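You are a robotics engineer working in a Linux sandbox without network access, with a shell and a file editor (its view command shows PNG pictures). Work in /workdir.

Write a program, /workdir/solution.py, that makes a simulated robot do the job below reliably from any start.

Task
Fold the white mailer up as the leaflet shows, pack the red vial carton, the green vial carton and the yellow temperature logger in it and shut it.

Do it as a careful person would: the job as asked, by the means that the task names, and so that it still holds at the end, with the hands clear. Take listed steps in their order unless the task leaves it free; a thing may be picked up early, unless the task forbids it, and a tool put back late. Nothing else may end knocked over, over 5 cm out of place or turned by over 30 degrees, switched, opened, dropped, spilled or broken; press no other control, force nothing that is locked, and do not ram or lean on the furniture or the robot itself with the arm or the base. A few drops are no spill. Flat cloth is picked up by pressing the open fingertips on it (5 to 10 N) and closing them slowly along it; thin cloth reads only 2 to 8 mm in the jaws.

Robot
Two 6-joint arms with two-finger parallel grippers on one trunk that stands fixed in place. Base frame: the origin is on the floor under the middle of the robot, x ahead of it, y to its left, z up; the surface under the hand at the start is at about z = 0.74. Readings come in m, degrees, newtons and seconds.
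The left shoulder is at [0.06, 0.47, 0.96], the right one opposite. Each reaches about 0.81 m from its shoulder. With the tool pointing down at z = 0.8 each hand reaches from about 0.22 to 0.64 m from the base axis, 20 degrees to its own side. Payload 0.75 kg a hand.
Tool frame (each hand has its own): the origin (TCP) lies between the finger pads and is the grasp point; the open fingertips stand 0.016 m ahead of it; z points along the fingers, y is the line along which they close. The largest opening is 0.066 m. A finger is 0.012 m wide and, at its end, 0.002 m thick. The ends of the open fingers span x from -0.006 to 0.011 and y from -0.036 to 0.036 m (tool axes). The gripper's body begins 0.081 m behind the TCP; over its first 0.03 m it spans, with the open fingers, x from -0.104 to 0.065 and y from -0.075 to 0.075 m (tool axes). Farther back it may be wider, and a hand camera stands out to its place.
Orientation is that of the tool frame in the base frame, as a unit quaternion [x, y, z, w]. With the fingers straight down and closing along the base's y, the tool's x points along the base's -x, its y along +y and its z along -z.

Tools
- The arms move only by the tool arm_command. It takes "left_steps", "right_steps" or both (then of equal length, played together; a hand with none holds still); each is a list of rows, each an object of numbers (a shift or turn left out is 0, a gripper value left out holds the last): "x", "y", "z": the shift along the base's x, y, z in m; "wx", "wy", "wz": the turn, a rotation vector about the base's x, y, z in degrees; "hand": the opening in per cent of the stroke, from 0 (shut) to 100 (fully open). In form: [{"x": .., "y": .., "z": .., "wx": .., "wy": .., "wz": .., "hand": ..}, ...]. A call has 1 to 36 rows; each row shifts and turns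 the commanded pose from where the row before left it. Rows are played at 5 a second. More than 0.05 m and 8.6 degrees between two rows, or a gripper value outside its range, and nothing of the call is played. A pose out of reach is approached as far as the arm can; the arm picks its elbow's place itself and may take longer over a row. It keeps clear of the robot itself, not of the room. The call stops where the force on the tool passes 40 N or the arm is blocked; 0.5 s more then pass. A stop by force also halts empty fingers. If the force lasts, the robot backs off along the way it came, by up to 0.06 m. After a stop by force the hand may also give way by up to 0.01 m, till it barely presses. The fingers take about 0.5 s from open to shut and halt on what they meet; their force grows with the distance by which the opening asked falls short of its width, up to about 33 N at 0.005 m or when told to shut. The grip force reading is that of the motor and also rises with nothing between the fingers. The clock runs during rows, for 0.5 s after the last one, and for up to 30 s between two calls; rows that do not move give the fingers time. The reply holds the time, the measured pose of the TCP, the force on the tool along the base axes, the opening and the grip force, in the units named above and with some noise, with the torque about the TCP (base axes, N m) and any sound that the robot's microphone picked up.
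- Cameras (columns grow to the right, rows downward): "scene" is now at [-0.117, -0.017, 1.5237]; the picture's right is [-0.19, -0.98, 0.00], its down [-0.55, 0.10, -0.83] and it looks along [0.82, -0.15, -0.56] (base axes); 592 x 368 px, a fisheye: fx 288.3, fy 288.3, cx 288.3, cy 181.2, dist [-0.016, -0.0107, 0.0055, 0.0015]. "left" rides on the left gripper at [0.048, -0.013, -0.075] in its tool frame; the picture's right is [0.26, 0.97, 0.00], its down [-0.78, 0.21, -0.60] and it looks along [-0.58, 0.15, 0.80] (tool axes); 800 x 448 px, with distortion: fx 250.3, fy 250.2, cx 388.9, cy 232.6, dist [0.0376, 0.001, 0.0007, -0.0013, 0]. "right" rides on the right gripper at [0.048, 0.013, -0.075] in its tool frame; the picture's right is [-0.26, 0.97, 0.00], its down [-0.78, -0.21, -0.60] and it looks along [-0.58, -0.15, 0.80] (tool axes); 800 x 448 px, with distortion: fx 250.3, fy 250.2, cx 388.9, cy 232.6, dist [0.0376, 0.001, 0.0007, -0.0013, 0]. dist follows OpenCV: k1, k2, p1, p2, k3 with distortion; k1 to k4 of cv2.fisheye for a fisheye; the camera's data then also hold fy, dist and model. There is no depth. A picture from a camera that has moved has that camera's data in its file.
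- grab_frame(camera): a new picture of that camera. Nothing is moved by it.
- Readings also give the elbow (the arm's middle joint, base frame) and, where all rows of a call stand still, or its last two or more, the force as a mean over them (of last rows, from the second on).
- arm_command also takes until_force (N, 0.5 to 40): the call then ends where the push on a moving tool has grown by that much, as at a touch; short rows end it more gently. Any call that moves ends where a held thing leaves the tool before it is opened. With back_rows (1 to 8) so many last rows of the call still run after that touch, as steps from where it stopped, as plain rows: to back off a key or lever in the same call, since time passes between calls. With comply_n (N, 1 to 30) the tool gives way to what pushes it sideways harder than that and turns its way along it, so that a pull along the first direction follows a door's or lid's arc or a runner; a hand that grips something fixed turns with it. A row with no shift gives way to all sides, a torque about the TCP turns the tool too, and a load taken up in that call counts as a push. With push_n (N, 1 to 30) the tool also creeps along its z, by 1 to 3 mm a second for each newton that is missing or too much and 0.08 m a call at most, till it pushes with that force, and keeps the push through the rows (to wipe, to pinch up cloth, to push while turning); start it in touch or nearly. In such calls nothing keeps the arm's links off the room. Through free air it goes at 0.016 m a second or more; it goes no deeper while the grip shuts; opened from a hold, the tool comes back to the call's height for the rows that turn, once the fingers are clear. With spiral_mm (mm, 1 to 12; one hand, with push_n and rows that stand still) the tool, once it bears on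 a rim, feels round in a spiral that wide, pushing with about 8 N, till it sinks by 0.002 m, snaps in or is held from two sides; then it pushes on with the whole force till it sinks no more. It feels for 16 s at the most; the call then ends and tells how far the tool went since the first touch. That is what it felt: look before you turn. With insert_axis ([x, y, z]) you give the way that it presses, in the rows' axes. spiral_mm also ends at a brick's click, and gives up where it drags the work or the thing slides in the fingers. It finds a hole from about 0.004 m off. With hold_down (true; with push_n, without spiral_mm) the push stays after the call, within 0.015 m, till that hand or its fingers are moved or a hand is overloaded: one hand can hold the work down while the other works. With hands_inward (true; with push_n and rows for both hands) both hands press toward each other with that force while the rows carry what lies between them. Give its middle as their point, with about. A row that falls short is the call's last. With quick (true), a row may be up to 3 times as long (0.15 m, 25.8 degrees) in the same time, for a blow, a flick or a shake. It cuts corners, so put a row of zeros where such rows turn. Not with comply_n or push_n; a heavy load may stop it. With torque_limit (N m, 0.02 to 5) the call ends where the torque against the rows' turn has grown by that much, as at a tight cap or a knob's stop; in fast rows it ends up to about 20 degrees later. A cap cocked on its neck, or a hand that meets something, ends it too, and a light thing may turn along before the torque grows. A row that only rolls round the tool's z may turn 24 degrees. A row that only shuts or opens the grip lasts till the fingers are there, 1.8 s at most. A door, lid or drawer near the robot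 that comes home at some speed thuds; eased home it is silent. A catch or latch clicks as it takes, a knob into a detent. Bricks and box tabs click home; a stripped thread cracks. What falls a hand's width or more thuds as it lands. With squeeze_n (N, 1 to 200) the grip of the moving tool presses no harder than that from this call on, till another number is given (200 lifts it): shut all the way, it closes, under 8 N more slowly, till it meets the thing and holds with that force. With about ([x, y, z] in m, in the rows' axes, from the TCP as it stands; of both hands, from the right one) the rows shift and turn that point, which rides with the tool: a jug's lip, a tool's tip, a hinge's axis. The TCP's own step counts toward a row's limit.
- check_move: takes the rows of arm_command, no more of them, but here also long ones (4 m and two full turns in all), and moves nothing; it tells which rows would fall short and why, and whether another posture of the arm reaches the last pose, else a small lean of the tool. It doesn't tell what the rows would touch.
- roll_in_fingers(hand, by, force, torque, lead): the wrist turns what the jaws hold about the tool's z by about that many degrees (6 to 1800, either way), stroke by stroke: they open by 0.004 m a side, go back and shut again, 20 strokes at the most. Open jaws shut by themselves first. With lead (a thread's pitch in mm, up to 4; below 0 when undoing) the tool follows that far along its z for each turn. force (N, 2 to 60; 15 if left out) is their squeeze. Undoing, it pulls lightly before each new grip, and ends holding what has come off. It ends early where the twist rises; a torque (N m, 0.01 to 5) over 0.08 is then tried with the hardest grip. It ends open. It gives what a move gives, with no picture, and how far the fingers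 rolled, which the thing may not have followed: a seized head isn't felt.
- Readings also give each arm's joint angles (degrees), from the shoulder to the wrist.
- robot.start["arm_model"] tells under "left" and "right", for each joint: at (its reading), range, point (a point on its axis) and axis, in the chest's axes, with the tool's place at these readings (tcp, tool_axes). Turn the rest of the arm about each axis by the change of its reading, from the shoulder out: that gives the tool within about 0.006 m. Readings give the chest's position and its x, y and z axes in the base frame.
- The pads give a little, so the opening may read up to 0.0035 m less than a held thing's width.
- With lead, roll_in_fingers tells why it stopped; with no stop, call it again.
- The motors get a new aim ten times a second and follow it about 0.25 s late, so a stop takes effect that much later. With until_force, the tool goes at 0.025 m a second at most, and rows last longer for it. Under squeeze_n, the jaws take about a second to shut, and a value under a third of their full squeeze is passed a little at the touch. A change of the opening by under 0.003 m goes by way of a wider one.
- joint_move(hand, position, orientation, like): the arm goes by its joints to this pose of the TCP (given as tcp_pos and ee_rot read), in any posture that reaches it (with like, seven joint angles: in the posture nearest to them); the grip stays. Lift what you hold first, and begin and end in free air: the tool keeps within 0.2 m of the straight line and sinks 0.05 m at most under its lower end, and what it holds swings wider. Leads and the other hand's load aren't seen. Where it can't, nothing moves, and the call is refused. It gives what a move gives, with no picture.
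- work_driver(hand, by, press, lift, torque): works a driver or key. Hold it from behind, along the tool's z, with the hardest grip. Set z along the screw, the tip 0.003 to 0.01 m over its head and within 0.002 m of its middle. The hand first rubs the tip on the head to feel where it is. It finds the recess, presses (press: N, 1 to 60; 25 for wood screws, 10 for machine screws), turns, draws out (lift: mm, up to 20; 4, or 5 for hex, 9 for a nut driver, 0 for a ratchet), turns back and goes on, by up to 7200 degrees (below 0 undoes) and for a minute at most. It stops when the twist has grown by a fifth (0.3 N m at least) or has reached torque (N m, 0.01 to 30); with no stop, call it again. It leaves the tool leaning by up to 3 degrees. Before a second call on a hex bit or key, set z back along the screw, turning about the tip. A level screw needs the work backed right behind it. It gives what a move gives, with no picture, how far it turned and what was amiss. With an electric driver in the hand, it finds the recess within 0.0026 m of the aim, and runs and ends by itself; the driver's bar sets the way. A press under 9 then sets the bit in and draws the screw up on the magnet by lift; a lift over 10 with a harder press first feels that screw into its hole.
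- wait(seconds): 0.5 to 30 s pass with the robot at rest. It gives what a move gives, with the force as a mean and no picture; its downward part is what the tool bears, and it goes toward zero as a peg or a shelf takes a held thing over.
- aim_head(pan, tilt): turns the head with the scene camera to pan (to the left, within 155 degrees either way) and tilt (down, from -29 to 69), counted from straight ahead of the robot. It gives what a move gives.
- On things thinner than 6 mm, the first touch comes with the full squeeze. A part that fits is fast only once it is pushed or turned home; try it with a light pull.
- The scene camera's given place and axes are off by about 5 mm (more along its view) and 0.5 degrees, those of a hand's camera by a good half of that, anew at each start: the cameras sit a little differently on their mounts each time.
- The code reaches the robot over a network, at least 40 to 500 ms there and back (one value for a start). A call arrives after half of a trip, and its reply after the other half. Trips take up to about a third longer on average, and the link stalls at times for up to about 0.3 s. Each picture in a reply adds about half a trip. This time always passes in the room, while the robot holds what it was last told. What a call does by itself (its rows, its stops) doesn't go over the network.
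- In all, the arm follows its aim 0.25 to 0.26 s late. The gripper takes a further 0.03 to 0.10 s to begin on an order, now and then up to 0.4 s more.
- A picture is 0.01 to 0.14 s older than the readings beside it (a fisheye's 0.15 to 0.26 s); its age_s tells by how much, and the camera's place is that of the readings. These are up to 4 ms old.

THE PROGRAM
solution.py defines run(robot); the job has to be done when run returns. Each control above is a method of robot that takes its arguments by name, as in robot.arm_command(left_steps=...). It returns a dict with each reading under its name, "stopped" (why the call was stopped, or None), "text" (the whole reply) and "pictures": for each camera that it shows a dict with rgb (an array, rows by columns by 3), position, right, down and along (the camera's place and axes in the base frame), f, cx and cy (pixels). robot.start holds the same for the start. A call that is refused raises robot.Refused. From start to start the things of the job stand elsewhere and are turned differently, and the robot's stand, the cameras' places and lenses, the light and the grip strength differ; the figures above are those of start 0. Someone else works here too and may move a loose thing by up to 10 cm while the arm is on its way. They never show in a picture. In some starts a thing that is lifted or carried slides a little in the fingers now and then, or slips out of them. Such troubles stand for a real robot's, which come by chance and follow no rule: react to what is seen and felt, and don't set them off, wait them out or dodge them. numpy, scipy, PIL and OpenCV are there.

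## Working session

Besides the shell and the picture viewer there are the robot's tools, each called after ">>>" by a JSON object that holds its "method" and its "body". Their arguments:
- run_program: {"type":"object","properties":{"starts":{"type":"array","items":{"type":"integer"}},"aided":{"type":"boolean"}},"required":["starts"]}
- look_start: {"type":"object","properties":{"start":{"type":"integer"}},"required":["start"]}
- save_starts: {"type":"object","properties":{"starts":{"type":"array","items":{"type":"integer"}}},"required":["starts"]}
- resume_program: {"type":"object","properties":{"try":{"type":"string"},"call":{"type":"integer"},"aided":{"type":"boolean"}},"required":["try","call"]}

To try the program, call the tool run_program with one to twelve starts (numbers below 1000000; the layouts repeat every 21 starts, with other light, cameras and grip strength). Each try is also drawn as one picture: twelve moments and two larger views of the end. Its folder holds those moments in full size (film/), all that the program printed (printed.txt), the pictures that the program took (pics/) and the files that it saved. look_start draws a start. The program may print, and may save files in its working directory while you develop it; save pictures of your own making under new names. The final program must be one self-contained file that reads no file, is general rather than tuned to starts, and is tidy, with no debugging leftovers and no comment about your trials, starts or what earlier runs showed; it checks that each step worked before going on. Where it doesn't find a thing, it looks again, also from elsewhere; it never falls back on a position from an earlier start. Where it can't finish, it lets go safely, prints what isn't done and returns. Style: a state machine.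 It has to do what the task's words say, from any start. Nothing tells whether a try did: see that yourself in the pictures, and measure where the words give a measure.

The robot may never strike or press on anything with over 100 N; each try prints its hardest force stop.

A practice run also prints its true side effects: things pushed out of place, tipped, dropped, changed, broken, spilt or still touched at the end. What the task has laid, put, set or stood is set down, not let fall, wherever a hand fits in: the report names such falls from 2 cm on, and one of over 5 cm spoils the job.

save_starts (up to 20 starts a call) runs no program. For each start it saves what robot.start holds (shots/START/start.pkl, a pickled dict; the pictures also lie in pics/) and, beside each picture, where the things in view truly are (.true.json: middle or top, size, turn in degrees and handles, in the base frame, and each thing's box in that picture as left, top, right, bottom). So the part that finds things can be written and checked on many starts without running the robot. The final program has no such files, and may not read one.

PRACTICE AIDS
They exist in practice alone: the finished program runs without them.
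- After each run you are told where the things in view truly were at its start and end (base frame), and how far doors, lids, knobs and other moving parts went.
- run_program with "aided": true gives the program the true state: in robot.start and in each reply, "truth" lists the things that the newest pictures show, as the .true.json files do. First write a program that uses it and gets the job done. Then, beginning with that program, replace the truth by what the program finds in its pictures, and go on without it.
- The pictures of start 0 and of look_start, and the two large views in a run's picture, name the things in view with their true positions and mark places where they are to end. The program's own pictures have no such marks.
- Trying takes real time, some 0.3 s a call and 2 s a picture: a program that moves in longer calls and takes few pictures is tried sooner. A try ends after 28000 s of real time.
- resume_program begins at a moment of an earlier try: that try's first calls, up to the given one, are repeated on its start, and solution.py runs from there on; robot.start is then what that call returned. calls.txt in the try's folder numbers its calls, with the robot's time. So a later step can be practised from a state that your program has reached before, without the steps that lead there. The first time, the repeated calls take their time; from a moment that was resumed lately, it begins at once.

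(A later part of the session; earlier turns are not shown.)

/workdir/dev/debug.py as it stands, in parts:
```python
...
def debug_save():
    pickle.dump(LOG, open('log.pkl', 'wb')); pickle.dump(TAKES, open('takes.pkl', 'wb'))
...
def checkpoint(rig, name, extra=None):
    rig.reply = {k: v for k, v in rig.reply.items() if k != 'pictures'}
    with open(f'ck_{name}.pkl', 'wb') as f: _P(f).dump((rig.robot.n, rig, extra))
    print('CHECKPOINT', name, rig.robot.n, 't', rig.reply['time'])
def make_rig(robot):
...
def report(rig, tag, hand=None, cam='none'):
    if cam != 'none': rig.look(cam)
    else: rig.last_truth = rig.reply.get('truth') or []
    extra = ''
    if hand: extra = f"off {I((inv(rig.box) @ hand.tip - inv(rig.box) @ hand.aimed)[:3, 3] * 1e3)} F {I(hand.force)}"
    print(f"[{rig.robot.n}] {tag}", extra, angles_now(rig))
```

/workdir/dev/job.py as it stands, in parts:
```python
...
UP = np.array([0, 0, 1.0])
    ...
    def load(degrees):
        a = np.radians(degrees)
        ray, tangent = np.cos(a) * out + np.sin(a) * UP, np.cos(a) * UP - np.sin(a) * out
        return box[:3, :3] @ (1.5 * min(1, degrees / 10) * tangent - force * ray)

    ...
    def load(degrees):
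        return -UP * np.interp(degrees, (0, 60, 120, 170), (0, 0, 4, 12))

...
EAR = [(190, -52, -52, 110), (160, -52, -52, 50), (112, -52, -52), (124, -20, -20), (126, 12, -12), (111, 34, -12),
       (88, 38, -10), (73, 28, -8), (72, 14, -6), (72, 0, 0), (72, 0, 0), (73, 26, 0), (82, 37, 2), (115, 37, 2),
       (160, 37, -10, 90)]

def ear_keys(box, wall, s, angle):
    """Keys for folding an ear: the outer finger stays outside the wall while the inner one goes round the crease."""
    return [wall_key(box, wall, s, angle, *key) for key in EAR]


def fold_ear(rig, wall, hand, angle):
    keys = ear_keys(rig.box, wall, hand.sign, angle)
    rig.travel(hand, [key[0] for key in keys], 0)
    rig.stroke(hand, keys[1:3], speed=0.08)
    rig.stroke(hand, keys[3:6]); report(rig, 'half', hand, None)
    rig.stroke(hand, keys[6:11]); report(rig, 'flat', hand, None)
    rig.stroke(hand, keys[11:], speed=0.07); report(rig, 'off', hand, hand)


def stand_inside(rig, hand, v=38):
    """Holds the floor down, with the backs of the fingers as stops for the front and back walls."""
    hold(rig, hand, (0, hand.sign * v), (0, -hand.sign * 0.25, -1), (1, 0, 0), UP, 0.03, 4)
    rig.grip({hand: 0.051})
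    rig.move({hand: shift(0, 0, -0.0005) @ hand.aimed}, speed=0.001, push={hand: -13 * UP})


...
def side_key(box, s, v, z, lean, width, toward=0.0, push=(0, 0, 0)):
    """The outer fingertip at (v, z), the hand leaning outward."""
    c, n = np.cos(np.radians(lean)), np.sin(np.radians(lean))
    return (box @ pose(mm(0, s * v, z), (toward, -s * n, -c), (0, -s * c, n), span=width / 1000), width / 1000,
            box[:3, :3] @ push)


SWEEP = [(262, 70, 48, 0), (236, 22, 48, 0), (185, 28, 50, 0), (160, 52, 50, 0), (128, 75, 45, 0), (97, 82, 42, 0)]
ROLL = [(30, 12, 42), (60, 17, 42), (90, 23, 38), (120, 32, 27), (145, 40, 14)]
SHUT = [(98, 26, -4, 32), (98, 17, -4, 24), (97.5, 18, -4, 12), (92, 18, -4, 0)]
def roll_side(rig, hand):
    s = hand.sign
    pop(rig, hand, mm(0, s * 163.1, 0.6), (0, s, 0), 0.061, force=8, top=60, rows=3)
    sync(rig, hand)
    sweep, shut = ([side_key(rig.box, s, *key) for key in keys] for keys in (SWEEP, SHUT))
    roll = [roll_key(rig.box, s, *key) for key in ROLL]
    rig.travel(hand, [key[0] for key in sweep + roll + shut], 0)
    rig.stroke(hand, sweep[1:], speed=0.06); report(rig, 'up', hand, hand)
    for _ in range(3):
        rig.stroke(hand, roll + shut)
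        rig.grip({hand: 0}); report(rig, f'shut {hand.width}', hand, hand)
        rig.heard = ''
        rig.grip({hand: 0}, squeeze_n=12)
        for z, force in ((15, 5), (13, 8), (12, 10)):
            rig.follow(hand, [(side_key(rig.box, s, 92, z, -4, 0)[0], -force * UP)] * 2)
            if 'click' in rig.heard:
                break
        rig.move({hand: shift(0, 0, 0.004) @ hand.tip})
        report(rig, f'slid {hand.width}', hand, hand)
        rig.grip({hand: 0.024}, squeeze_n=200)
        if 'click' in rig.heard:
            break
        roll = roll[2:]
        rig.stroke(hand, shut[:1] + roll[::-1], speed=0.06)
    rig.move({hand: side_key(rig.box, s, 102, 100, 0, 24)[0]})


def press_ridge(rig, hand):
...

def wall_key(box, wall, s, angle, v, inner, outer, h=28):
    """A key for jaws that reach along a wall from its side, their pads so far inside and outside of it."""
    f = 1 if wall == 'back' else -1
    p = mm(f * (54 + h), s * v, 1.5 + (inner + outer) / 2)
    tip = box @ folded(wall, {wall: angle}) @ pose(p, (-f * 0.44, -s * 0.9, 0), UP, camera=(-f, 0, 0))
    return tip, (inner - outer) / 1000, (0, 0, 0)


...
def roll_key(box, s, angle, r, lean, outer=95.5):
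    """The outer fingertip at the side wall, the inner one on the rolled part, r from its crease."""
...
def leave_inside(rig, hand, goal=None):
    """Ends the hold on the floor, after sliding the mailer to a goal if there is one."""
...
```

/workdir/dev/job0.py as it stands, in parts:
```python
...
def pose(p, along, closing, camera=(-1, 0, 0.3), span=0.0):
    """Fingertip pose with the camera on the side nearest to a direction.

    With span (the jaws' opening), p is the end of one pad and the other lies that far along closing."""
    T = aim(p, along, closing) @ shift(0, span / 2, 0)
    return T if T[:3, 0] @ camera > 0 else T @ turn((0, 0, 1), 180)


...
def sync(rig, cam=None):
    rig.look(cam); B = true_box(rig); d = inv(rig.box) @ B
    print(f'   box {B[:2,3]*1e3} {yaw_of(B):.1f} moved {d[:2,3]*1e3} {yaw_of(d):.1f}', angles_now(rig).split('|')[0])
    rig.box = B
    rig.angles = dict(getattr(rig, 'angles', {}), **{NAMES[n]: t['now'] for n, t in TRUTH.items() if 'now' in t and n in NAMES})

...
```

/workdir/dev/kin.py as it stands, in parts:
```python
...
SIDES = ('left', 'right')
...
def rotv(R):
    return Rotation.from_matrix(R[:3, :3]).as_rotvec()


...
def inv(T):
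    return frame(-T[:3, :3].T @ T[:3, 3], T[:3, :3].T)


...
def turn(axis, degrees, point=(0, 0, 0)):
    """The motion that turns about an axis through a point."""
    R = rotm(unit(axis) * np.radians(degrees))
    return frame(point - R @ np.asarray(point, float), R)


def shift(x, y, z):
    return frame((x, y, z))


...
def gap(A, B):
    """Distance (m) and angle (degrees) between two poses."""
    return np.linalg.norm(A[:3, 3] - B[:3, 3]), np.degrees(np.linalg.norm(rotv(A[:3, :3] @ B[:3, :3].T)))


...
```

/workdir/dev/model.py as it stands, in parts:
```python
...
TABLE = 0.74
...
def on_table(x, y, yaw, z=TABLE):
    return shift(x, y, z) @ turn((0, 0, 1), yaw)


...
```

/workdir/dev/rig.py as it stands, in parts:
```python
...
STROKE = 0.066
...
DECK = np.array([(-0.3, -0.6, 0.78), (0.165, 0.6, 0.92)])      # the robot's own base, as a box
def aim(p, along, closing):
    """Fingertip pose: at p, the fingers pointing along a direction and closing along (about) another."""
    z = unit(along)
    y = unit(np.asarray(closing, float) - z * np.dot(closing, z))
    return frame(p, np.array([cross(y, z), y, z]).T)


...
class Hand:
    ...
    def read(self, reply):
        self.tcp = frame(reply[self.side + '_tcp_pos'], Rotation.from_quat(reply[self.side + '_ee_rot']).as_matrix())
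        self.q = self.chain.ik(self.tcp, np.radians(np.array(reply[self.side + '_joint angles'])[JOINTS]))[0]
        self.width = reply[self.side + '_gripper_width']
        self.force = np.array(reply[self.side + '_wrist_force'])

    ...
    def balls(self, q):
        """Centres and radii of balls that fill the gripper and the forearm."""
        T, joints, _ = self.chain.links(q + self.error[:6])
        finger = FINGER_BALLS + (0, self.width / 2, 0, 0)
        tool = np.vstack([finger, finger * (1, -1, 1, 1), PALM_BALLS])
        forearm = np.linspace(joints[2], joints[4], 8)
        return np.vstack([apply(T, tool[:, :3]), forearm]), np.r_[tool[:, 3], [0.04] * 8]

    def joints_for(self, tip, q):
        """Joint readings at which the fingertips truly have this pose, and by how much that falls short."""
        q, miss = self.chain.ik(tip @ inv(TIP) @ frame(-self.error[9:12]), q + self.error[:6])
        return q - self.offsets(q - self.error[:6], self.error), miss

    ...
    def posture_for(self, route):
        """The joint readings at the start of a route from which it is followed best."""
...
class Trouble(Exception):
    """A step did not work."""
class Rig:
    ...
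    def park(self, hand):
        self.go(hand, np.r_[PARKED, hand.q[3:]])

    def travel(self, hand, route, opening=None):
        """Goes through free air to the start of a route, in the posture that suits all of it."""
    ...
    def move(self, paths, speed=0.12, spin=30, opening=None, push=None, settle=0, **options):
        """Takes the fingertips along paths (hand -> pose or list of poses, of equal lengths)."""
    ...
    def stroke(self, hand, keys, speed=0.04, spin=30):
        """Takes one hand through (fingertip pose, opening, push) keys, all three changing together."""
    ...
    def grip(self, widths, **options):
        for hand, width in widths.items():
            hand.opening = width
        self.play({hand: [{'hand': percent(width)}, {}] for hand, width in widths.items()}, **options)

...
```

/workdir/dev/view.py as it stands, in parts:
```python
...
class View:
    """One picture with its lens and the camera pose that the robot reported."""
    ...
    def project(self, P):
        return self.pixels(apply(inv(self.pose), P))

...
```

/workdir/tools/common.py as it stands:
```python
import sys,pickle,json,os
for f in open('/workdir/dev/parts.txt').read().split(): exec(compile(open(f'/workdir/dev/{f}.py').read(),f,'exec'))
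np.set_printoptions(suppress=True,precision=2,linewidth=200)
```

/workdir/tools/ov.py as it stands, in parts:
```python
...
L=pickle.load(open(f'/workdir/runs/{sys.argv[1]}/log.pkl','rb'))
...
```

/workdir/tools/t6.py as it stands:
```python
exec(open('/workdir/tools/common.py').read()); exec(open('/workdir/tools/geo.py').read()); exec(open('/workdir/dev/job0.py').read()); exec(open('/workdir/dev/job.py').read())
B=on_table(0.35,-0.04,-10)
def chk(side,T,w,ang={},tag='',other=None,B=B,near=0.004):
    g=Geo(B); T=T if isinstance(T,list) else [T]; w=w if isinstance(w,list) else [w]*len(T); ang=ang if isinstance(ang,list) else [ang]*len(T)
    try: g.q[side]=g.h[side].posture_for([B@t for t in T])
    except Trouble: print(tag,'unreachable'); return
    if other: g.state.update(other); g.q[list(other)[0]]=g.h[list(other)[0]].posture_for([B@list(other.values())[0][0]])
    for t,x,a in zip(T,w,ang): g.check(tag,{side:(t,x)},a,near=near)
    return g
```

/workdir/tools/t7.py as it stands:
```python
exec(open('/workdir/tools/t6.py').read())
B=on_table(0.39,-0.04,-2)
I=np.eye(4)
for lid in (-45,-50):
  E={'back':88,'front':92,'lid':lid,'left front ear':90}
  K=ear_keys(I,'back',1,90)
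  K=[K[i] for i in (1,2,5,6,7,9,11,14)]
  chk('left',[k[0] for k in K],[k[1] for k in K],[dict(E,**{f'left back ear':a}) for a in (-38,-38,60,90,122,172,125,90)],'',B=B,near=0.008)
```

```bash
cd /workdir && cat tools/ov.py tools/build.py tools/mont.py && cat > dev/e5.py <<'EOF'
def run(robot):
  try:
    rig,_=make_rig(robot); L,R=rig.left,rig.right
    stand_inside(rig,R,25); sync(rig)
    checkpoint(rig,'mandrel')
    keys = ear_keys(rig.box, 'back', 1, 90)
    rig.travel(L, [key[0] for key in keys], 0)
    rig.stroke(L, keys[1:3], speed=0.08)
    for i in range(3,12):
        rig.stroke(L, keys[i:i+1]); report(rig, f'key {EAR[i]} w {L.width} ang {np.degrees(rotv(inv(L.aimed)@L.tip))} q {np.degrees(L.q)}', L, L)
  finally: debug_save()
EOF
python3 tools/build.py job0,job,e5 runs/053_start0/ck_slid.pkl
```

```text
# ov.py RUN idx[,idx] x0 y0 x1 y1 scale : overlay of the model (truth angles) on logged pictures
exec(open('/workdir/tools/common.py').read()); exec(open('/workdir/dev/job0.py').read())
import sys
L=pickle.load(open(f'/workdir/runs/{sys.argv[1]}/log.pkl','rb'))
x0,y0,x1,y1,sc=map(int,sys.argv[3:8]); out=[]; ang={}
class R: pass
for i,e in enumerate(L):
    for t in e['truth'] or []:
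        n=t['name'].replace('white mailer ','')
        if 'now' in t and n in NAMES: ang[NAMES[n]]=t['now']
    if i not in eval('['+sys.argv[2]+']'): continue
    r=R(); r.last_truth=e['truth']; B=true_box(r); v=View(e['pic']); v.pose=e['pose']
    im=cv2.resize(np.ascontiguousarray(v.rgb[y0:y1,x0:x1,::-1]),None,fx=sc,fy=sc,interpolation=cv2.INTER_CUBIC); im2=im.copy()
    for p in PANELS:
        o=PANELS[p][3]
        for z in (0,CARD):
            P=np.vstack([np.linspace(a,b,8) for a,b in zip(o,np.roll(o,-1,0))]); P=apply(B@folded(p,ang),np.c_[P,np.full(len(P),z)])
            if apply(inv(v.pose),P)[:,2].min()<0.02: continue
            px=(v.project(P)-(x0,y0)+.5)*sc
            cv2.polylines(im2,[np.round(px).astype(np.int32)],True,(0,0,255) if 'ear' in p else (255,0,0) if 'top' in p else (0,200,0),1)
    out.append(np.hstack([im[::-1,::-1],im2[::-1,::-1]]))
cv2.imwrite('/workdir/v/a.png',np.vstack(out))
import sys,base64,os
os.chdir('/workdir')
# build.py exp [ckpt file]
src=''.join(open(f'dev/{f}.py').read()+'\n' for f in open('dev/parts.txt').read().split()+['debug']+sys.argv[1].split(','))
if len(sys.argv)>2:
    src=src.replace('RESUME = None','RESUME = %r'%base64.b64encode(open(sys.argv[2],'rb').read()).decode())
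open('solution.py','w').write(src); compile(src,'s','exec')
import cv2,numpy as np,glob,sys,os
# usage: mont.py rundir pattern/list cols scale
d=sys.argv[1]; sel=sys.argv[2]; cols=int(sys.argv[3]); sc=float(sys.argv[4])
f=sorted(glob.glob(d+'/pics/*.png'))
f=[n for n in f if not os.path.basename(n).startswith('000')]
if sel!='all':
    if sel in('left','right','scene'): f=[n for n in f if sel in os.path.basename(n)]
    else: f=[f[i] for i in eval(sel)]
W,H=int(800*sc),int(448*sc); a=[]
for n in f:
    im=cv2.imread(n)
    if 'scene' in n: im=im[120:300,140:460]
    else: im=im[::-1,::-1]
    im=cv2.resize(im,(W,H),interpolation=cv2.INTER_AREA if im.shape[1]>W else cv2.INTER_CUBIC)
    cv2.putText(im,os.path.basename(n)[:-4],(3,14),0,0.5,(0,255,255),1); a.append(im)
while len(a)%cols: a.append(a[0]*0)
cv2.imwrite('v/a.png',np.vstack([np.hstack(a[i:i+cols]) for i in range(0,len(a),cols)]))
```

>>> {"method": "resume_program", "body": {"try": "053_start0", "call": 205, "aided": true}}

```text
start 0: the program ran to its end; ended at 291 s after 29 calls; force stops 0; side effects: mailer is still touched; mailer back is still touched; mailer left back ear is still touched; picture: runs/064_start0/film.png
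truly, at the start (base frame, m): white mailer middle [0.323, -0.028, 0.741], turned -106.0 degrees; red vial carton middle [0.319, 0.277, 0.756], turned -115.0 degrees; white mailer inside top [0.327, -0.029, 0.743], turned -106.0 degrees; green vial carton middle [0.436, 0.258, 0.756], turned -93.0 degrees; yellow temperature logger middle [0.35, -0.436, 0.749], turned -130.0 degrees; white mailer left wall top middle [0.367, 0.126, 0.741], turned to 0.0 degrees (shut 90.0, open 0.0); white mailer left outer wall middle [0.358, 0.092, 0.741], turned to -0.0 degrees (shut 90.0, open 0.0); white mailer left front ear middle [0.274, 0.105, 0.741], turned to -0.0 degrees (shut 90.0, open 0.0); white mailer left inner wall middle [0.377, 0.159, 0.741], turned to 0.0 degrees (shut 90.0, open 0.0); white mailer right back ear middle [0.372, -0.16, 0.741], turned to 0.0 degrees (shut 90.0, open 0.0); white mailer right outer wall middle [0.288, -0.148, 0.741], turned to -0.0 degrees (shut 90.0, open 0.0); white mailer right wall top middle [0.278, -0.181, 0.741], turned to 0.0 degrees (shut 90.0, open 0.0); white mailer left back ear middle [0.435, 0.058, 0.741], turned to 0.0 degrees (shut 90.0, open 0.0); white mailer right inner wall middle [0.269, -0.214, 0.741], turned to 0.0 degrees (shut 90.0, open 0.0); white mailer back wall middle [0.405, -0.051, 0.741], turned to -0.0 degrees (shut 90.0, open 0.0); white mailer front wall middle [0.241, -0.004, 0.741], turned to 0.0 degrees (shut 90.0, open 0.0)
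truly, at the end (base frame, m): white mailer middle [0.389, -0.042, 0.741], turned -93.0 degrees; red vial carton middle [0.319, 0.277, 0.756], turned -115.0 degrees; white mailer inside top [0.393, -0.042, 0.743], turned -93.0 degrees; green vial carton middle [0.436, 0.258, 0.756], turned -93.0 degrees; yellow temperature logger middle [0.35, -0.436, 0.749], turned -130.0 degrees; white mailer left back ear middle [0.425, 0.041, 0.772], turned to 102.9 degrees (shut 90.0, open 0.0); white mailer left outer wall middle [0.396, 0.083, 0.742], turned to 0.1 degrees (shut 90.0, open 0.0); white mailer front wall middle [0.336, -0.039, 0.773], turned to 91.4 degrees (shut 90.0, open 0.0); white mailer back wall middle [0.443, -0.045, 0.773], turned to 89.1 degrees (shut 90.0, open 0.0); white mailer left wall top middle [0.399, 0.118, 0.742], turned to 0.6 degrees (shut 90.0, open 0.0); white mailer left lid wing middle [0.486, 0.057, 0.843], turned to 8.2 degrees (shut 90.0, open 0.0); white mailer right outer wall middle [0.382, -0.167, 0.742], turned to 0.0 degrees (shut 90.0, open 0.0); white mailer left inner wall middle [0.401, 0.152, 0.742], turned to -0.0 degrees (shut 90.0, open 0.0); white mailer right front ear middle [0.315, -0.146, 0.772], turned to -38.0 degrees (shut 90.0, open 0.0); white mailer left front ear middle [0.328, 0.071, 0.772], turned to -38.0 degrees (shut 90.0, open 0.0); white mailer lid middle [0.482, -0.048, 0.84], turned to -46.0 degrees (shut 90.0, open 0.0)
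truly, parts that move: white mailer left wall top turns from 90 (shut) to 0 (open) degrees: 0 at the start, 0 to 0.6 on the way, 0.6 at the end; white mailer left outer wall turns from 90 (shut) to 0 (open) degrees: -0 at the start, -0 to 0.1 on the way, 0.1 at the end; white mailer left front ear turns from 90 (shut) to 0 (open) degrees: -0 at the start, -38 to -0 on the way, -38 at the end; white mailer left inner wall turns from 90 (shut) to 0 (open) degrees: 0 at the start, 0 to 0 on the way, -0 at the end; white mailer right back ear turns from 90 (shut) to 0 (open) degrees: 0 at the start, -37.8 to 0 on the way, -37.3 at the end; white mailer right outer wall turns from 90 (shut) to 0 (open) degrees: -0 at the start, -0 to -0 on the way, 0 at the end; white mailer right wall top turns from 90 (shut) to 0 (open) degrees: 0 at the start, 0 to 1 on the way, 0.9 at the end; white mailer left back ear turns from 90 (shut) to 0 (open) degrees: 0 at the start, -37.8 to 103 on the way, 102.9 at the end
   box [388.2 -39.6] -2.5 moved [-1.1  0.3] -0.5 front=92 back=84 Lfront ear=-38 Rfront ear=-38 Rback ear=-38 Lback ear=-38 Lwing=8 
CHECKPOINT mandrel 214 t 273.5
[218] key (124, -20, -20) w 0.0 ang [-0.2  0.9 -0.6] q [  24.9   52.1   89.9   88.3   56.8 -136.3] off -0,2,-8 F 11,-4,-10 Lback ear=-11 back=89 lid=-45 | box 388 -40 0 -2 t0
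[220] key (126, 12, -12) w 0.0235 ang [-0.1  0.5 -0.6] q [  25.7   49.9   95.5   91.7   56.7 -140.6] off -1,1,-7 F 11,-4,-10 Lback ear=26 | box 388 -40 0 -2 t0
[222] key (111, 34, -12) w 0.0464 ang [ 0.1  0.6 -0.3] q [  28.1   49.6   96.2   93.6   55.4 -141.5] off -1,2,-8 F 9,-3,-10 Lback ear=59 | box 388 -40 0 -2 t0
[224] key (88, 38, -10) w 0.0466 ang [-0.1  0.5 -0.2] q [  31.    49.8   94.6   95.3   53.6 -140. ] off -1,2,-4 F -8,7,7 Lback ear=89 back=84 | box 388 -40 0 -2 t0
[226] key (73, 28, -8) w 0.0362 ang [-0.6  0.6 -0.8] q [  31.4   51.    91.6   94.7   52.7 -137.5] off 4,8,-4 F -10,14,9 Lback ear=96 back=80 | box 390 -42 0 -4 t0
[228] key (72, 14, -6) w 0.0197 ang [-0.8  0.6 -0.7] q [  31.1   51.7   90.    93.9   52.7 -136.6] off 5,9,-5 F -10,12,8 Lback ear=99 back=83 | box 391 -42 0 -4 t0
[230] key (72, 0, 0) w 0.0001 ang [-0.9  0.6 -0.8] q [  30.6   52.1   88.9   93.    52.8 -135.6] off 7,11,-4 F -10,13,8 Lback ear=93 back=87 | box 390 -43 0 -4 t0
[232] key (72, 0, 0) w 0.0001 ang [-1.   0.6 -0.7] q [  30.6   52.1   88.9   93.1   52.8 -135.7] off 7,11,-4 F -9,13,8 Lback ear=90 | box 390 -43 0 -4 t0
[234] key (73, 26, 0) w 0.0269 ang [-0.7  0.4 -0.8] q [  31.7   51.6   91.5   95.6   52.6 -138.3] off 6,6,-8 F 14,-6,-10 Lback ear=103 back=89 | box 389 -42 0 -3 t0
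```

```bash
cd /workdir && python3 tools/mont.py runs/064_start0 "[-7,-6,-5,-4,-3,-1]" 2 0.9
```

```text
(no output)
```

View /workdir/v/a.png

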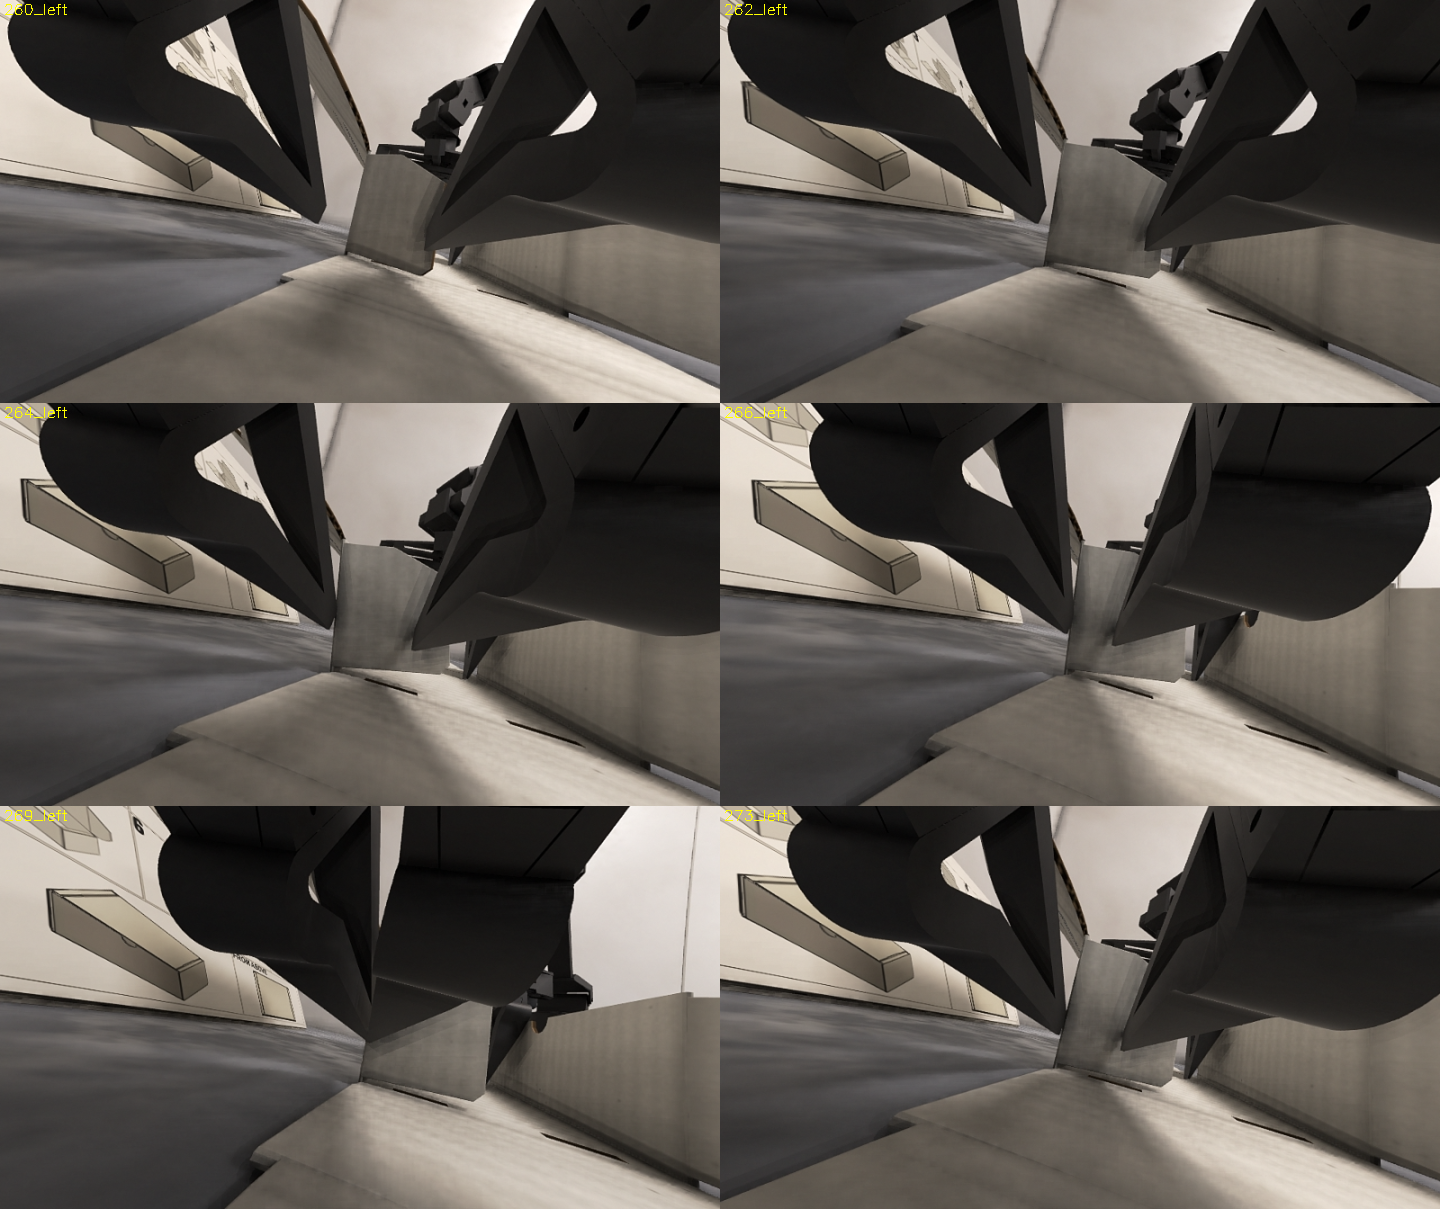

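```bash
cd /workdir
python3 - <<'EOF'
import json
for s in range(21):
    T=json.load(open(f'/workdir/shots/{s}/pics/000_scene.true.json')) if True else 0
    T=T if isinstance(T,list) else T.get('things',T)
    if s==0: print([t for t in T if 'mailer' not in t['name']])
    print(s,[(t['name'][:3],round(t['centre'][0],2),round(t['centre'][1],2),round(t['yaw'])) for t in T if 'mailer' not in t['name'] or t['name']=='white mailer'])
EOF
```

```text
[{'name': 'red vial carton', 'centre': [0.319, 0.277, 0.756], 'size': [0.064, 0.032, 0.032], 'yaw': -115.0, 'tilt': 0, 'foot_top_z': [0.74, 0.772], 'box': [153, 311, 180, 333]}, {'name': 'green vial carton', 'centre': [0.436, 0.258, 0.756], 'size': [0.064, 0.032, 0.032], 'yaw': -93.0, 'tilt': 0, 'foot_top_z': [0.74, 0.772], 'box': [162, 283, 186, 300]}, {'name': 'yellow temperature logger', 'centre': [0.35, -0.436, 0.749], 'size': [0.06, 0.036, 0.018], 'yaw': -130.0, 'tilt': 0, 'foot_top_z': [0.74, 0.758], 'box': [376, 272, 397, 291]}]
0 [('whi', 0.32, -0.03, -106), ('red', 0.32, 0.28, -115), ('gre', 0.44, 0.26, -93), ('yel', 0.35, -0.44, -130)]
1 [('whi', 0.31, -0.06, -99), ('red', 0.31, 0.29, -81), ('gre', 0.52, 0.23, -79), ('yel', 0.28, -0.38, -92)]
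2 [('whi', 0.33, -0.03, -123), ('red', 0.33, 0.3, -112), ('gre', 0.53, 0.23, -91), ('yel', 0.39, -0.39, -57)]
3 [('whi', 0.26, 0.04, -75), ('red', 0.34, 0.28, -66), ('gre', 0.43, 0.29, -53), ('yel', 0.35, -0.34, -96)]
4 [('whi', 0.33, -0.03, -121), ('red', 0.33, 0.26, -115), ('gre', 0.44, 0.28, -54), ('yel', 0.31, -0.36, -87)]
5 [('whi', 0.33, -0.03, -112), ('red', 0.31, 0.26, -118), ('gre', 0.52, 0.23, -89), ('yel', 0.48, -0.47, -127)]
6 [('whi', 0.28, -0.04, -117), ('red', 0.28, 0.23, -112), ('gre', 0.49, 0.25, -73), ('yel', 0.23, -0.43, -82)]
7 [('whi', 0.33, -0.0, -116), ('red', 0.33, 0.23, -109), ('gre', 0.52, 0.23, -52), ('yel', 0.25, -0.33, -82)]
8 [('whi', 0.32, 0.03, -76), ('red', 0.41, 0.28, -74), ('gre', 0.47, 0.29, -72), ('yel', 0.46, -0.31, -69)]
9 [('whi', 0.33, -0.04, -112), ('red', 0.37, 0.25, -116), ('gre', 0.48, 0.28, -93), ('yel', 0.45, -0.35, -72)]
10 [('whi', 0.29, -0.06, -104), ('red', 0.3, 0.25, -121), ('gre', 0.42, 0.26, -78), ('yel', 0.43, -0.43, -84)]
11 [('whi', 0.29, -0.01, -104), ('red', 0.21, 0.27, -80), ('gre', 0.33, 0.27, -120), ('yel', 0.46, -0.37, -79)]
12 [('whi', 0.34, -0.13, -111), ('red', 0.32, 0.31, -113), ('gre', 0.39, 0.25, -59), ('yel', 0.4, -0.43, -123)]
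13 [('whi', 0.32, -0.06, -103), ('red', 0.24, 0.28, -67), ('gre', 0.41, 0.27, -79), ('yel', 0.45, -0.42, -62)]
14 [('whi', 0.23, -0.06, -93), ('red', 0.32, 0.3, -111), ('gre', 0.42, 0.25, -67), ('yel', 0.28, -0.47, -76)]
15 [('whi', 0.29, 0.05, -80), ('red', 0.4, 0.26, -54), ('gre', 0.57, 0.22, -52), ('yel', 0.34, -0.41, -123)]
16 [('whi', 0.32, -0.1, -108), ('red', 0.24, 0.26, -95), ('gre', 0.49, 0.27, -64), ('yel', 0.25, -0.38, -103)]
17 [('whi', 0.29, -0.04, -114), ('red', 0.3, 0.25, -98), ('gre', 0.38, 0.28, -124), ('yel', 0.31, -0.33, -63)]
18 [('whi', 0.27, -0.0, -81), ('red', 0.24, 0.29, -62), ('gre', 0.35, 0.31, -100), ('yel', 0.27, -0.38, -57)]
19 [('whi', 0.34, -0.01, -64), ('red', 0.36, 0.29, -100), ('gre', 0.42, 0.25, -62), ('yel', 0.42, -0.41, -58)]
20 [('whi', 0.28, -0.09, -56), ('red', 0.24, 0.24, -61), ('gre', 0.4, 0.25, -93), ('yel', 0.44, -0.44, -76)]
```

View /workdir/shots/0/pics/000_scene.png

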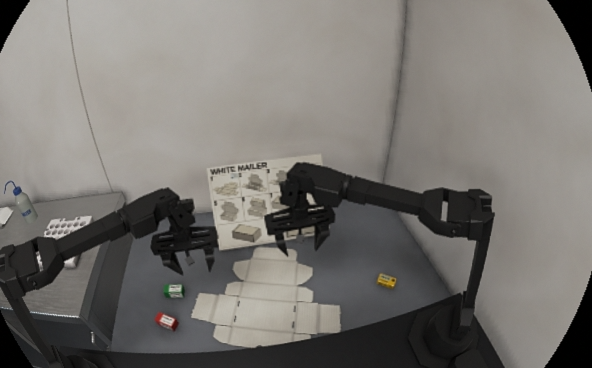

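```bash
cd /workdir && cat > tools/top.py <<'EOF'
exec(open('/workdir/tools/common.py').read())
out=[]
for s in eval(sys.argv[1]):
    st=pickle.load(open(f'/workdir/shots/{s}/start.pkl','rb')); v=View(st['pictures']['scene'])
    x,y=np.arange(0.85,0.1,-0.004),np.arange(0.8,-0.8,-0.004); X,Y=np.meshgrid(x,y,indexing='ij')
    px=v.project(np.stack([X,Y,X*0+TABLE],-1)).astype(np.float32)
    im=cv2.remap(np.ascontiguousarray(v.rgb[...,::-1]),px[...,0],px[...,1],cv2.INTER_LINEAR)
    im=np.clip(im*1.5,0,255).astype(np.uint8)
    for yy in (0.5,0.4,-0.5,-0.6): c=int((0.8-yy)/0.004); im[::4,c]=(0,0,255)
    cv2.putText(im,str(s),(3,14),0,0.5,(0,255,255),1); out.append(im)
while len(out)%4: out.append(out[0]*0)
cv2.imwrite('/workdir/v/a.png',np.vstack([np.hstack(out[i:i+4]) for i in range(0,len(out),4)]))
EOF
python3 tools/top.py "range(21)"
```

```text
(no output)
```

View /workdir/v/a.png

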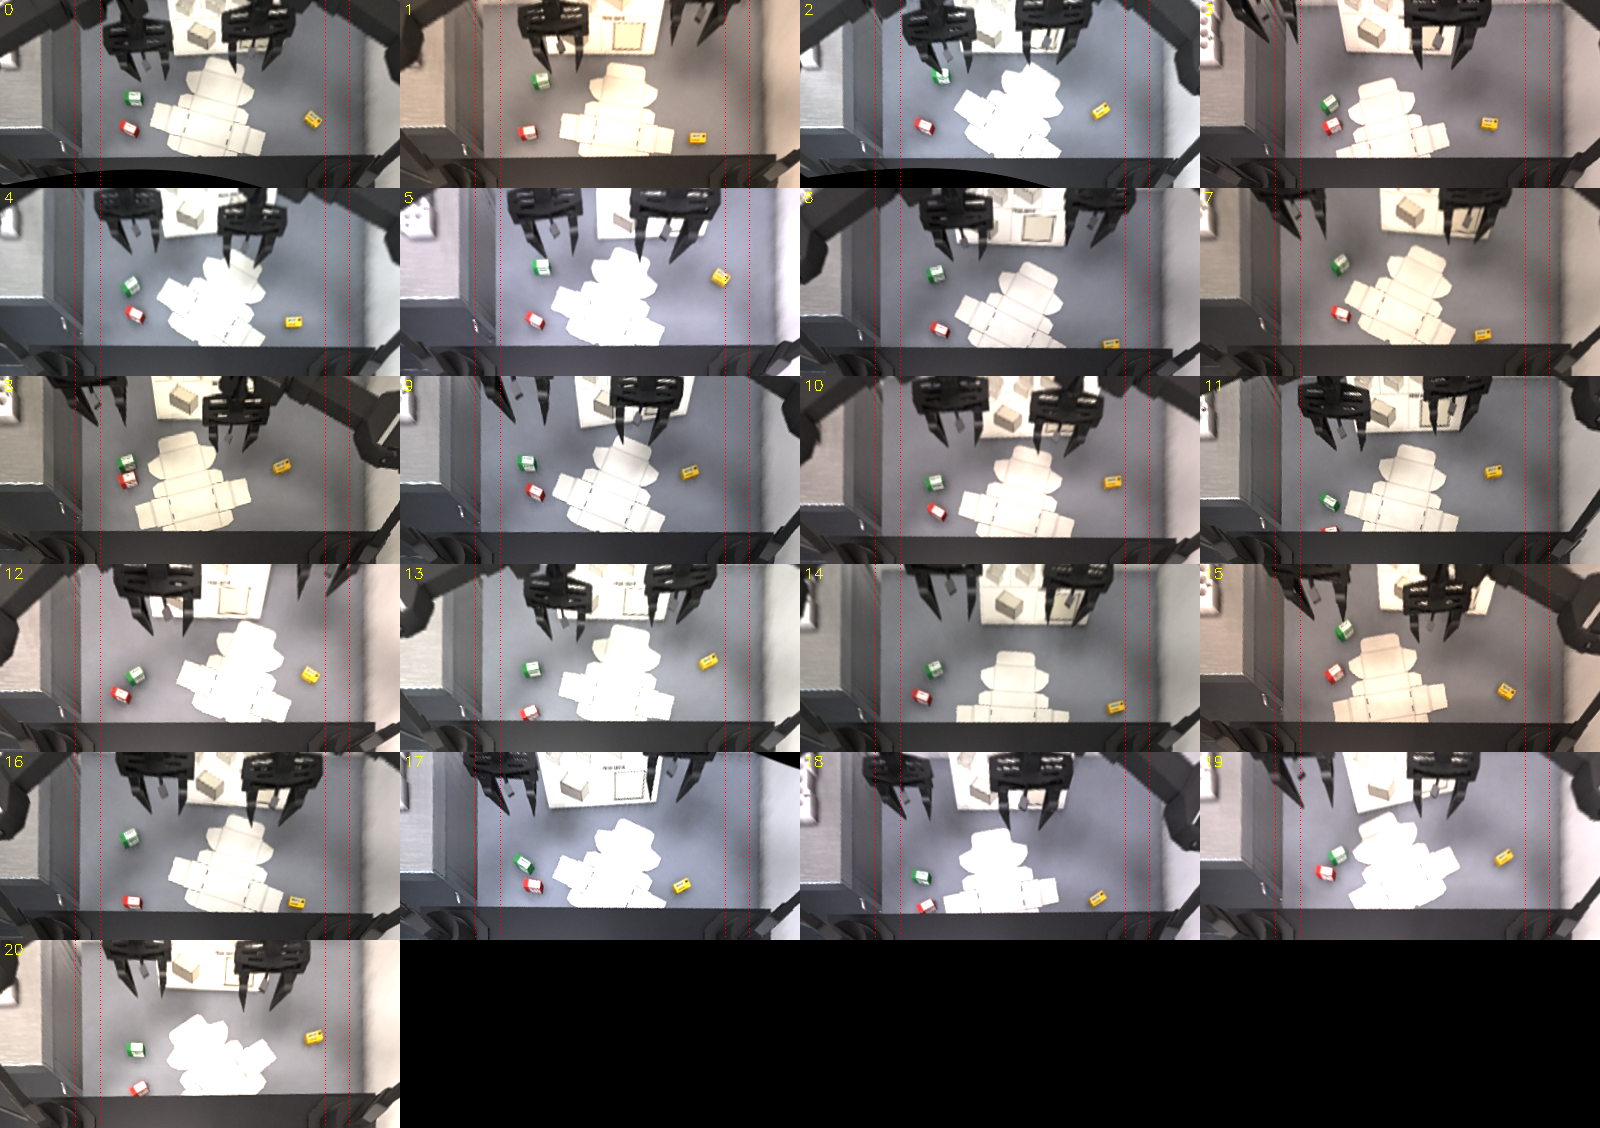

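```bash
cd /workdir
python3 - <<'EOF'
import re
p='/workdir/dev/job.py'; s=open(p).read()
s=s.replace('''(88, 38, -10), (73, 28, -8), (72, 14, -6), (72, 0, 0), (72, 0, 0), (73, 26, 0), (82, 37, 2), (115, 37, 2),
       (160, 37, -10, 90)]''','''(88, 40, -10, 28, 4), (74, 38, -8, 28, 8), (66, 29, -6, 28, 8), (67, 14, -5, 28, 4), (70, 0, 0), (70, 0, 0),
       (73, 26, 0), (82, 37, 2), (115, 37, 2), (160, 37, -10, 90)]''')
s=s.replace("keys[6:11]); report(rig, 'flat'","keys[6:12]); report(rig, 'flat'").replace("keys[11:], speed=0.07","keys[12:], speed=0.07")
s=s.replace("inner, outer, h=28):","inner, outer, h=28, force=0):").replace("return tip, (inner - outer) / 1000, (0, 0, 0)","return tip, (inner - outer) / 1000, -s * force * box[:3, 1]")
s=s.replace("SWEEP = [(262, 70, 48, 0), (236, 22, 48, 0), (185, 28, 50, 0), (160, 52, 50, 0), (128, 75, 45, 0), (97, 82, 42, 0)]",
"""LIFT = [(262, 70, 56, 66), (240, 8, 59, 66), (180, 7, 59, 66), (176, 20, 59, 66), (162, 42, 57, 66), (140, 60, 54, 66),
        (116, 70, 50, 66), (150, 58, 52, 66), (215, 62, 52, 66), (240, 70, 52, 0)]
SWEEP = [(178, 36, 50, 0), (158, 55, 50, 0), (128, 75, 45, 0), (97, 82, 42, 0)]""")
s=s.replace('''    sweep, shut = ([side_key(rig.box, s, *key) for key in keys] for keys in (SWEEP, SHUT))
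    roll = [roll_key(rig.box, s, *key) for key in ROLL]
    rig.travel(hand, [key[0] for key in sweep + roll + shut], 0)
    rig.stroke(hand, sweep[1:], speed=0.06); report(rig, 'up', hand, hand)
''','''    lift, sweep, shut = ([side_key(rig.box, s, *key) for key in keys] for keys in (LIFT, SWEEP, SHUT))
    roll = [roll_key(rig.box, s, *key) for key in ROLL]
    rig.travel(hand, [key[0] for key in lift + sweep + roll + shut], STROKE)
    rig.move({hand: lift[1][0]}, settle=1)
    rig.stroke(hand, lift[2:3], speed=0.05); report(rig, 'under', hand, hand)
    rig.stroke(hand, lift[3:7], speed=0.05); report(rig, 'lifted', hand, hand)
    rig.stroke(hand, lift[7:], speed=0.08); sync(rig, hand)
    sweep, shut = ([side_key(rig.box, s, *key) for key in keys] for keys in (SWEEP, SHUT))
    roll = [roll_key(rig.box, s, *key) for key in ROLL]
    rig.stroke(hand, sweep, speed=0.06); report(rig, 'up', hand, hand)
''')
s+='''

# ---------------------------------------------------------------- the things to pack

def grasp_of(rig, hand, item, goals):
    """Fingertip pose across a thing, leaning away from the robot's base as far as that needs, and its posture."""
    across = item.pose[:3, 1] * np.sign(item.pose[0, 1] + 1e-9)
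    for lean in (0, 12, 22, 30):
        a = np.radians(lean)
        options = []
        for flip in (1, -1):
            grasp = aim(item.pose[:3, 3] * (1, 1, 0) + (TABLE + item.grip_height) * UP,
                        -np.cos(a) * UP - np.sin(a) * across, flip * across)
            for end in (0, 180):
                ends = [aim(goal[:3, 3] + item.grip_height * UP, -UP, goal[:3, 1]) @ turn(UP, end) for goal in goals]
                route = [grasp @ shift(0, 0, -0.07), grasp, shift(0, 0, 0.1) @ grasp, shift(0, 0, 0.1) @ ends[0], ends[0]]
                try:
                    q = hand.posture_for(route)
                except Trouble:
                    continue
                centres, radii = hand.balls(hand.joints_for(grasp, q)[0])
                if (np.linalg.norm(centres - np.clip(centres, *DECK), axis=1) - radii).min() > 0.004:
                    options.append((gap(grasp, ends[0])[1] + 10 * np.abs(q - hand.q).sum(), len(options), route))
        if options:
            return min(options)[2]
    raise Trouble(f'the {hand.side} hand cannot reach the {item.name}')


def carry(rig, hand, item, goal, height):
    above, grasp, _, _, end = route = grasp_of(rig, hand, item, [goal])
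    rig.travel(hand, route, item.size[1] + 0.02)
    rig.move({hand: grasp}, speed=0.08, settle=1)
    rig.grip({hand: 0}, squeeze_n=15); report(rig, f'grasped {hand.width}', hand, hand)
    rig.move({hand: [shift(0, 0, height) @ grasp, shift(0, 0, height) @ end]}, settle=1)
    rig.move({hand: end}, speed=0.06, settle=1); report(rig, f'down {hand.width}', hand, hand)
    rig.grip({hand: item.size[1] + 0.008}, squeeze_n=200)
    rig.move({hand: shift(0, 0, height + 0.03) @ end})
    item.pose = goal


class Item:
    def __init__(self, name, size):
        self.name, self.size, self.pose = name, np.array(size), None
        self.grip_height = max(0.005, self.size[2] - 0.019)


def true_item(rig, name):
    t = next(t for t in rig.last_truth if t['name'] == name)
    item = Item(name, t['size']); item.pose = on_table(*t['centre'][:2], t['yaw'])
    return item
'''
open(p,'w').write(s)
open('/workdir/tools/t7.py','w').write('''exec(open('/workdir/tools/t6.py').read())
B=on_table(0.39,-0.04,-2)
I=np.eye(4)
for side,s in (('left',1),('right',-1)):
  E={'back':90,'front':90,'lid':-45,**{f'{a} {b} ear':90 for a in SIDES for b in ('front','back')}}
  K=[side_key(I,s,*k) for k in LIFT+SWEEP]
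  A=[(0,21),(0,21),(0,30),(10,21),(30,21),(50,21),(72,21),(45,21),(35,21),(35,21),(35,21),(42,21),(65,21),(88,21)]
  chk(side,[k[0] for k in K],[k[1] for k in K],[dict(E,**{f'{side} outer':a,f'{side} inner':b}) for a,b in A],'',B=B,near=0.004)
''')
EOF
python3 tools/t7.py
```

```text
 L q[ 14  26 119  77  56 -47]
 L q[ 16  38 116  88  56 -60]
 L q[ 25  40 111  94  52 -56] bodyz 19 [left inner:f+2 1]
 L q[ 26  38 112  93  52 -54] [left inner:f+0 -30]
 L q[ 28  35 110  89  49 -47] [left inner:f+0 1]
 L q[ 32  32 107  84  45 -37] [left inner:f+0 -8]
 L q[ 36  32 102  76  41 -25] [left top:f+0 1] [left inner:f+0 -3]
 L q[ 31  32 108  81  44 -35] [left inner:f+0 2]
 L q[ 23  28 115  78  49 -41]
 L q[ 16  29 118  77  52 -47]
 L q[ 26  36 112  83  45 -46]
 L q[ 28  34 110  82  44 -41]
 L q[ 34  31 105  70  40 -24] [left inner:f-0 2]
 L q[ 38  32  99  62  38 -11] [left inner:f-0 2]
 R q[  1  22 128  74  60 -54]
 R q[  4  35 126  84  59 -68]
 R q[ 14  36 123  93  55 -66] bodyz 19 [right inner:f-2 1]
 R q[ 15  34 123  92  55 -63] [right inner:f-0 -30]
 R q[ 18  29 123  90  52 -56] [right inner:f-0 1]
 R q[ 23  26 121  87  47 -47] [right inner:f-0 -8]
 R q[ 28  25 117  81  42 -36] [right top:f-0 1] [right inner:f-0 -3]
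 R q[ 22  25 121  84  46 -45] [right inner:f-0 2]
 R q[ 12  22 126  77  52 -49]
 R q[  4  25 127  74  55 -55]
 R q[ 15  31 124  85  47 -57]
 R q[ 18  28 123  84  46 -51]
 R q[ 25  24 119  75  41 -36] [right inner:f+0 2]
 R q[ 30  25 114  69  37 -24] [right inner:f+0 2]
```

```bash
cd /workdir && sed -i 's/^SWEEP = \[(178, 36, 50, 0), /SWEEP = [(230, 24, 50, 0), (180, 28, 50, 0), /' dev/job.py && cat > dev/e4.py <<'EOF'
def run(robot):
  try:
    rig,_=make_rig(robot); L,R=rig.left,rig.right
    rig.park(L); rig.park(R); sync(rig)
    rig.items=[true_item(rig,n) for n in ('red vial carton','green vial carton','yellow temperature logger')]
    carry(rig,L,rig.items[1],on_table(0.54,0.29,0),0.04)
    carry(rig,L,rig.items[0],on_table(0.54,0.36,0),0.04)
    rig.park(L)
    stand_inside(rig,R,25); sync(rig)
    checkpoint(rig,'staged')
    fold_ear(rig,'front',L,91); sync(rig,L)
    fold_ear(rig,'back',L,90); sync(rig,L)
    leave_inside(rig,R); rig.park(R)
    stand_inside(rig,L); sync(rig)
    fold_ear(rig,'front',R,91); sync(rig,R)
    fold_ear(rig,'back',R,90); sync(rig,R)
    checkpoint(rig,'ears')
    roll_side(rig,R); sync(rig,R)
    press_ridge(rig,R); sync(rig,R)
    rig.park(R)
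    checkpoint(rig,'right')
    leave_inside(rig,L); rig.park(L)
    stand_inside(rig,R,25); sync(rig)
    checkpoint(rig,'swapped')
    roll_side(rig,L); sync(rig,L)
    press_ridge(rig,L); sync(rig,L)
    rig.park(L); leave_inside(rig,R); rig.park(R); sync(rig)
    checkpoint(rig,'tray')
  finally: debug_save()
EOF
python3 tools/build.py job0,job,e4 runs/053_start0/ck_slid.pkl
```

```text
(no output)
```

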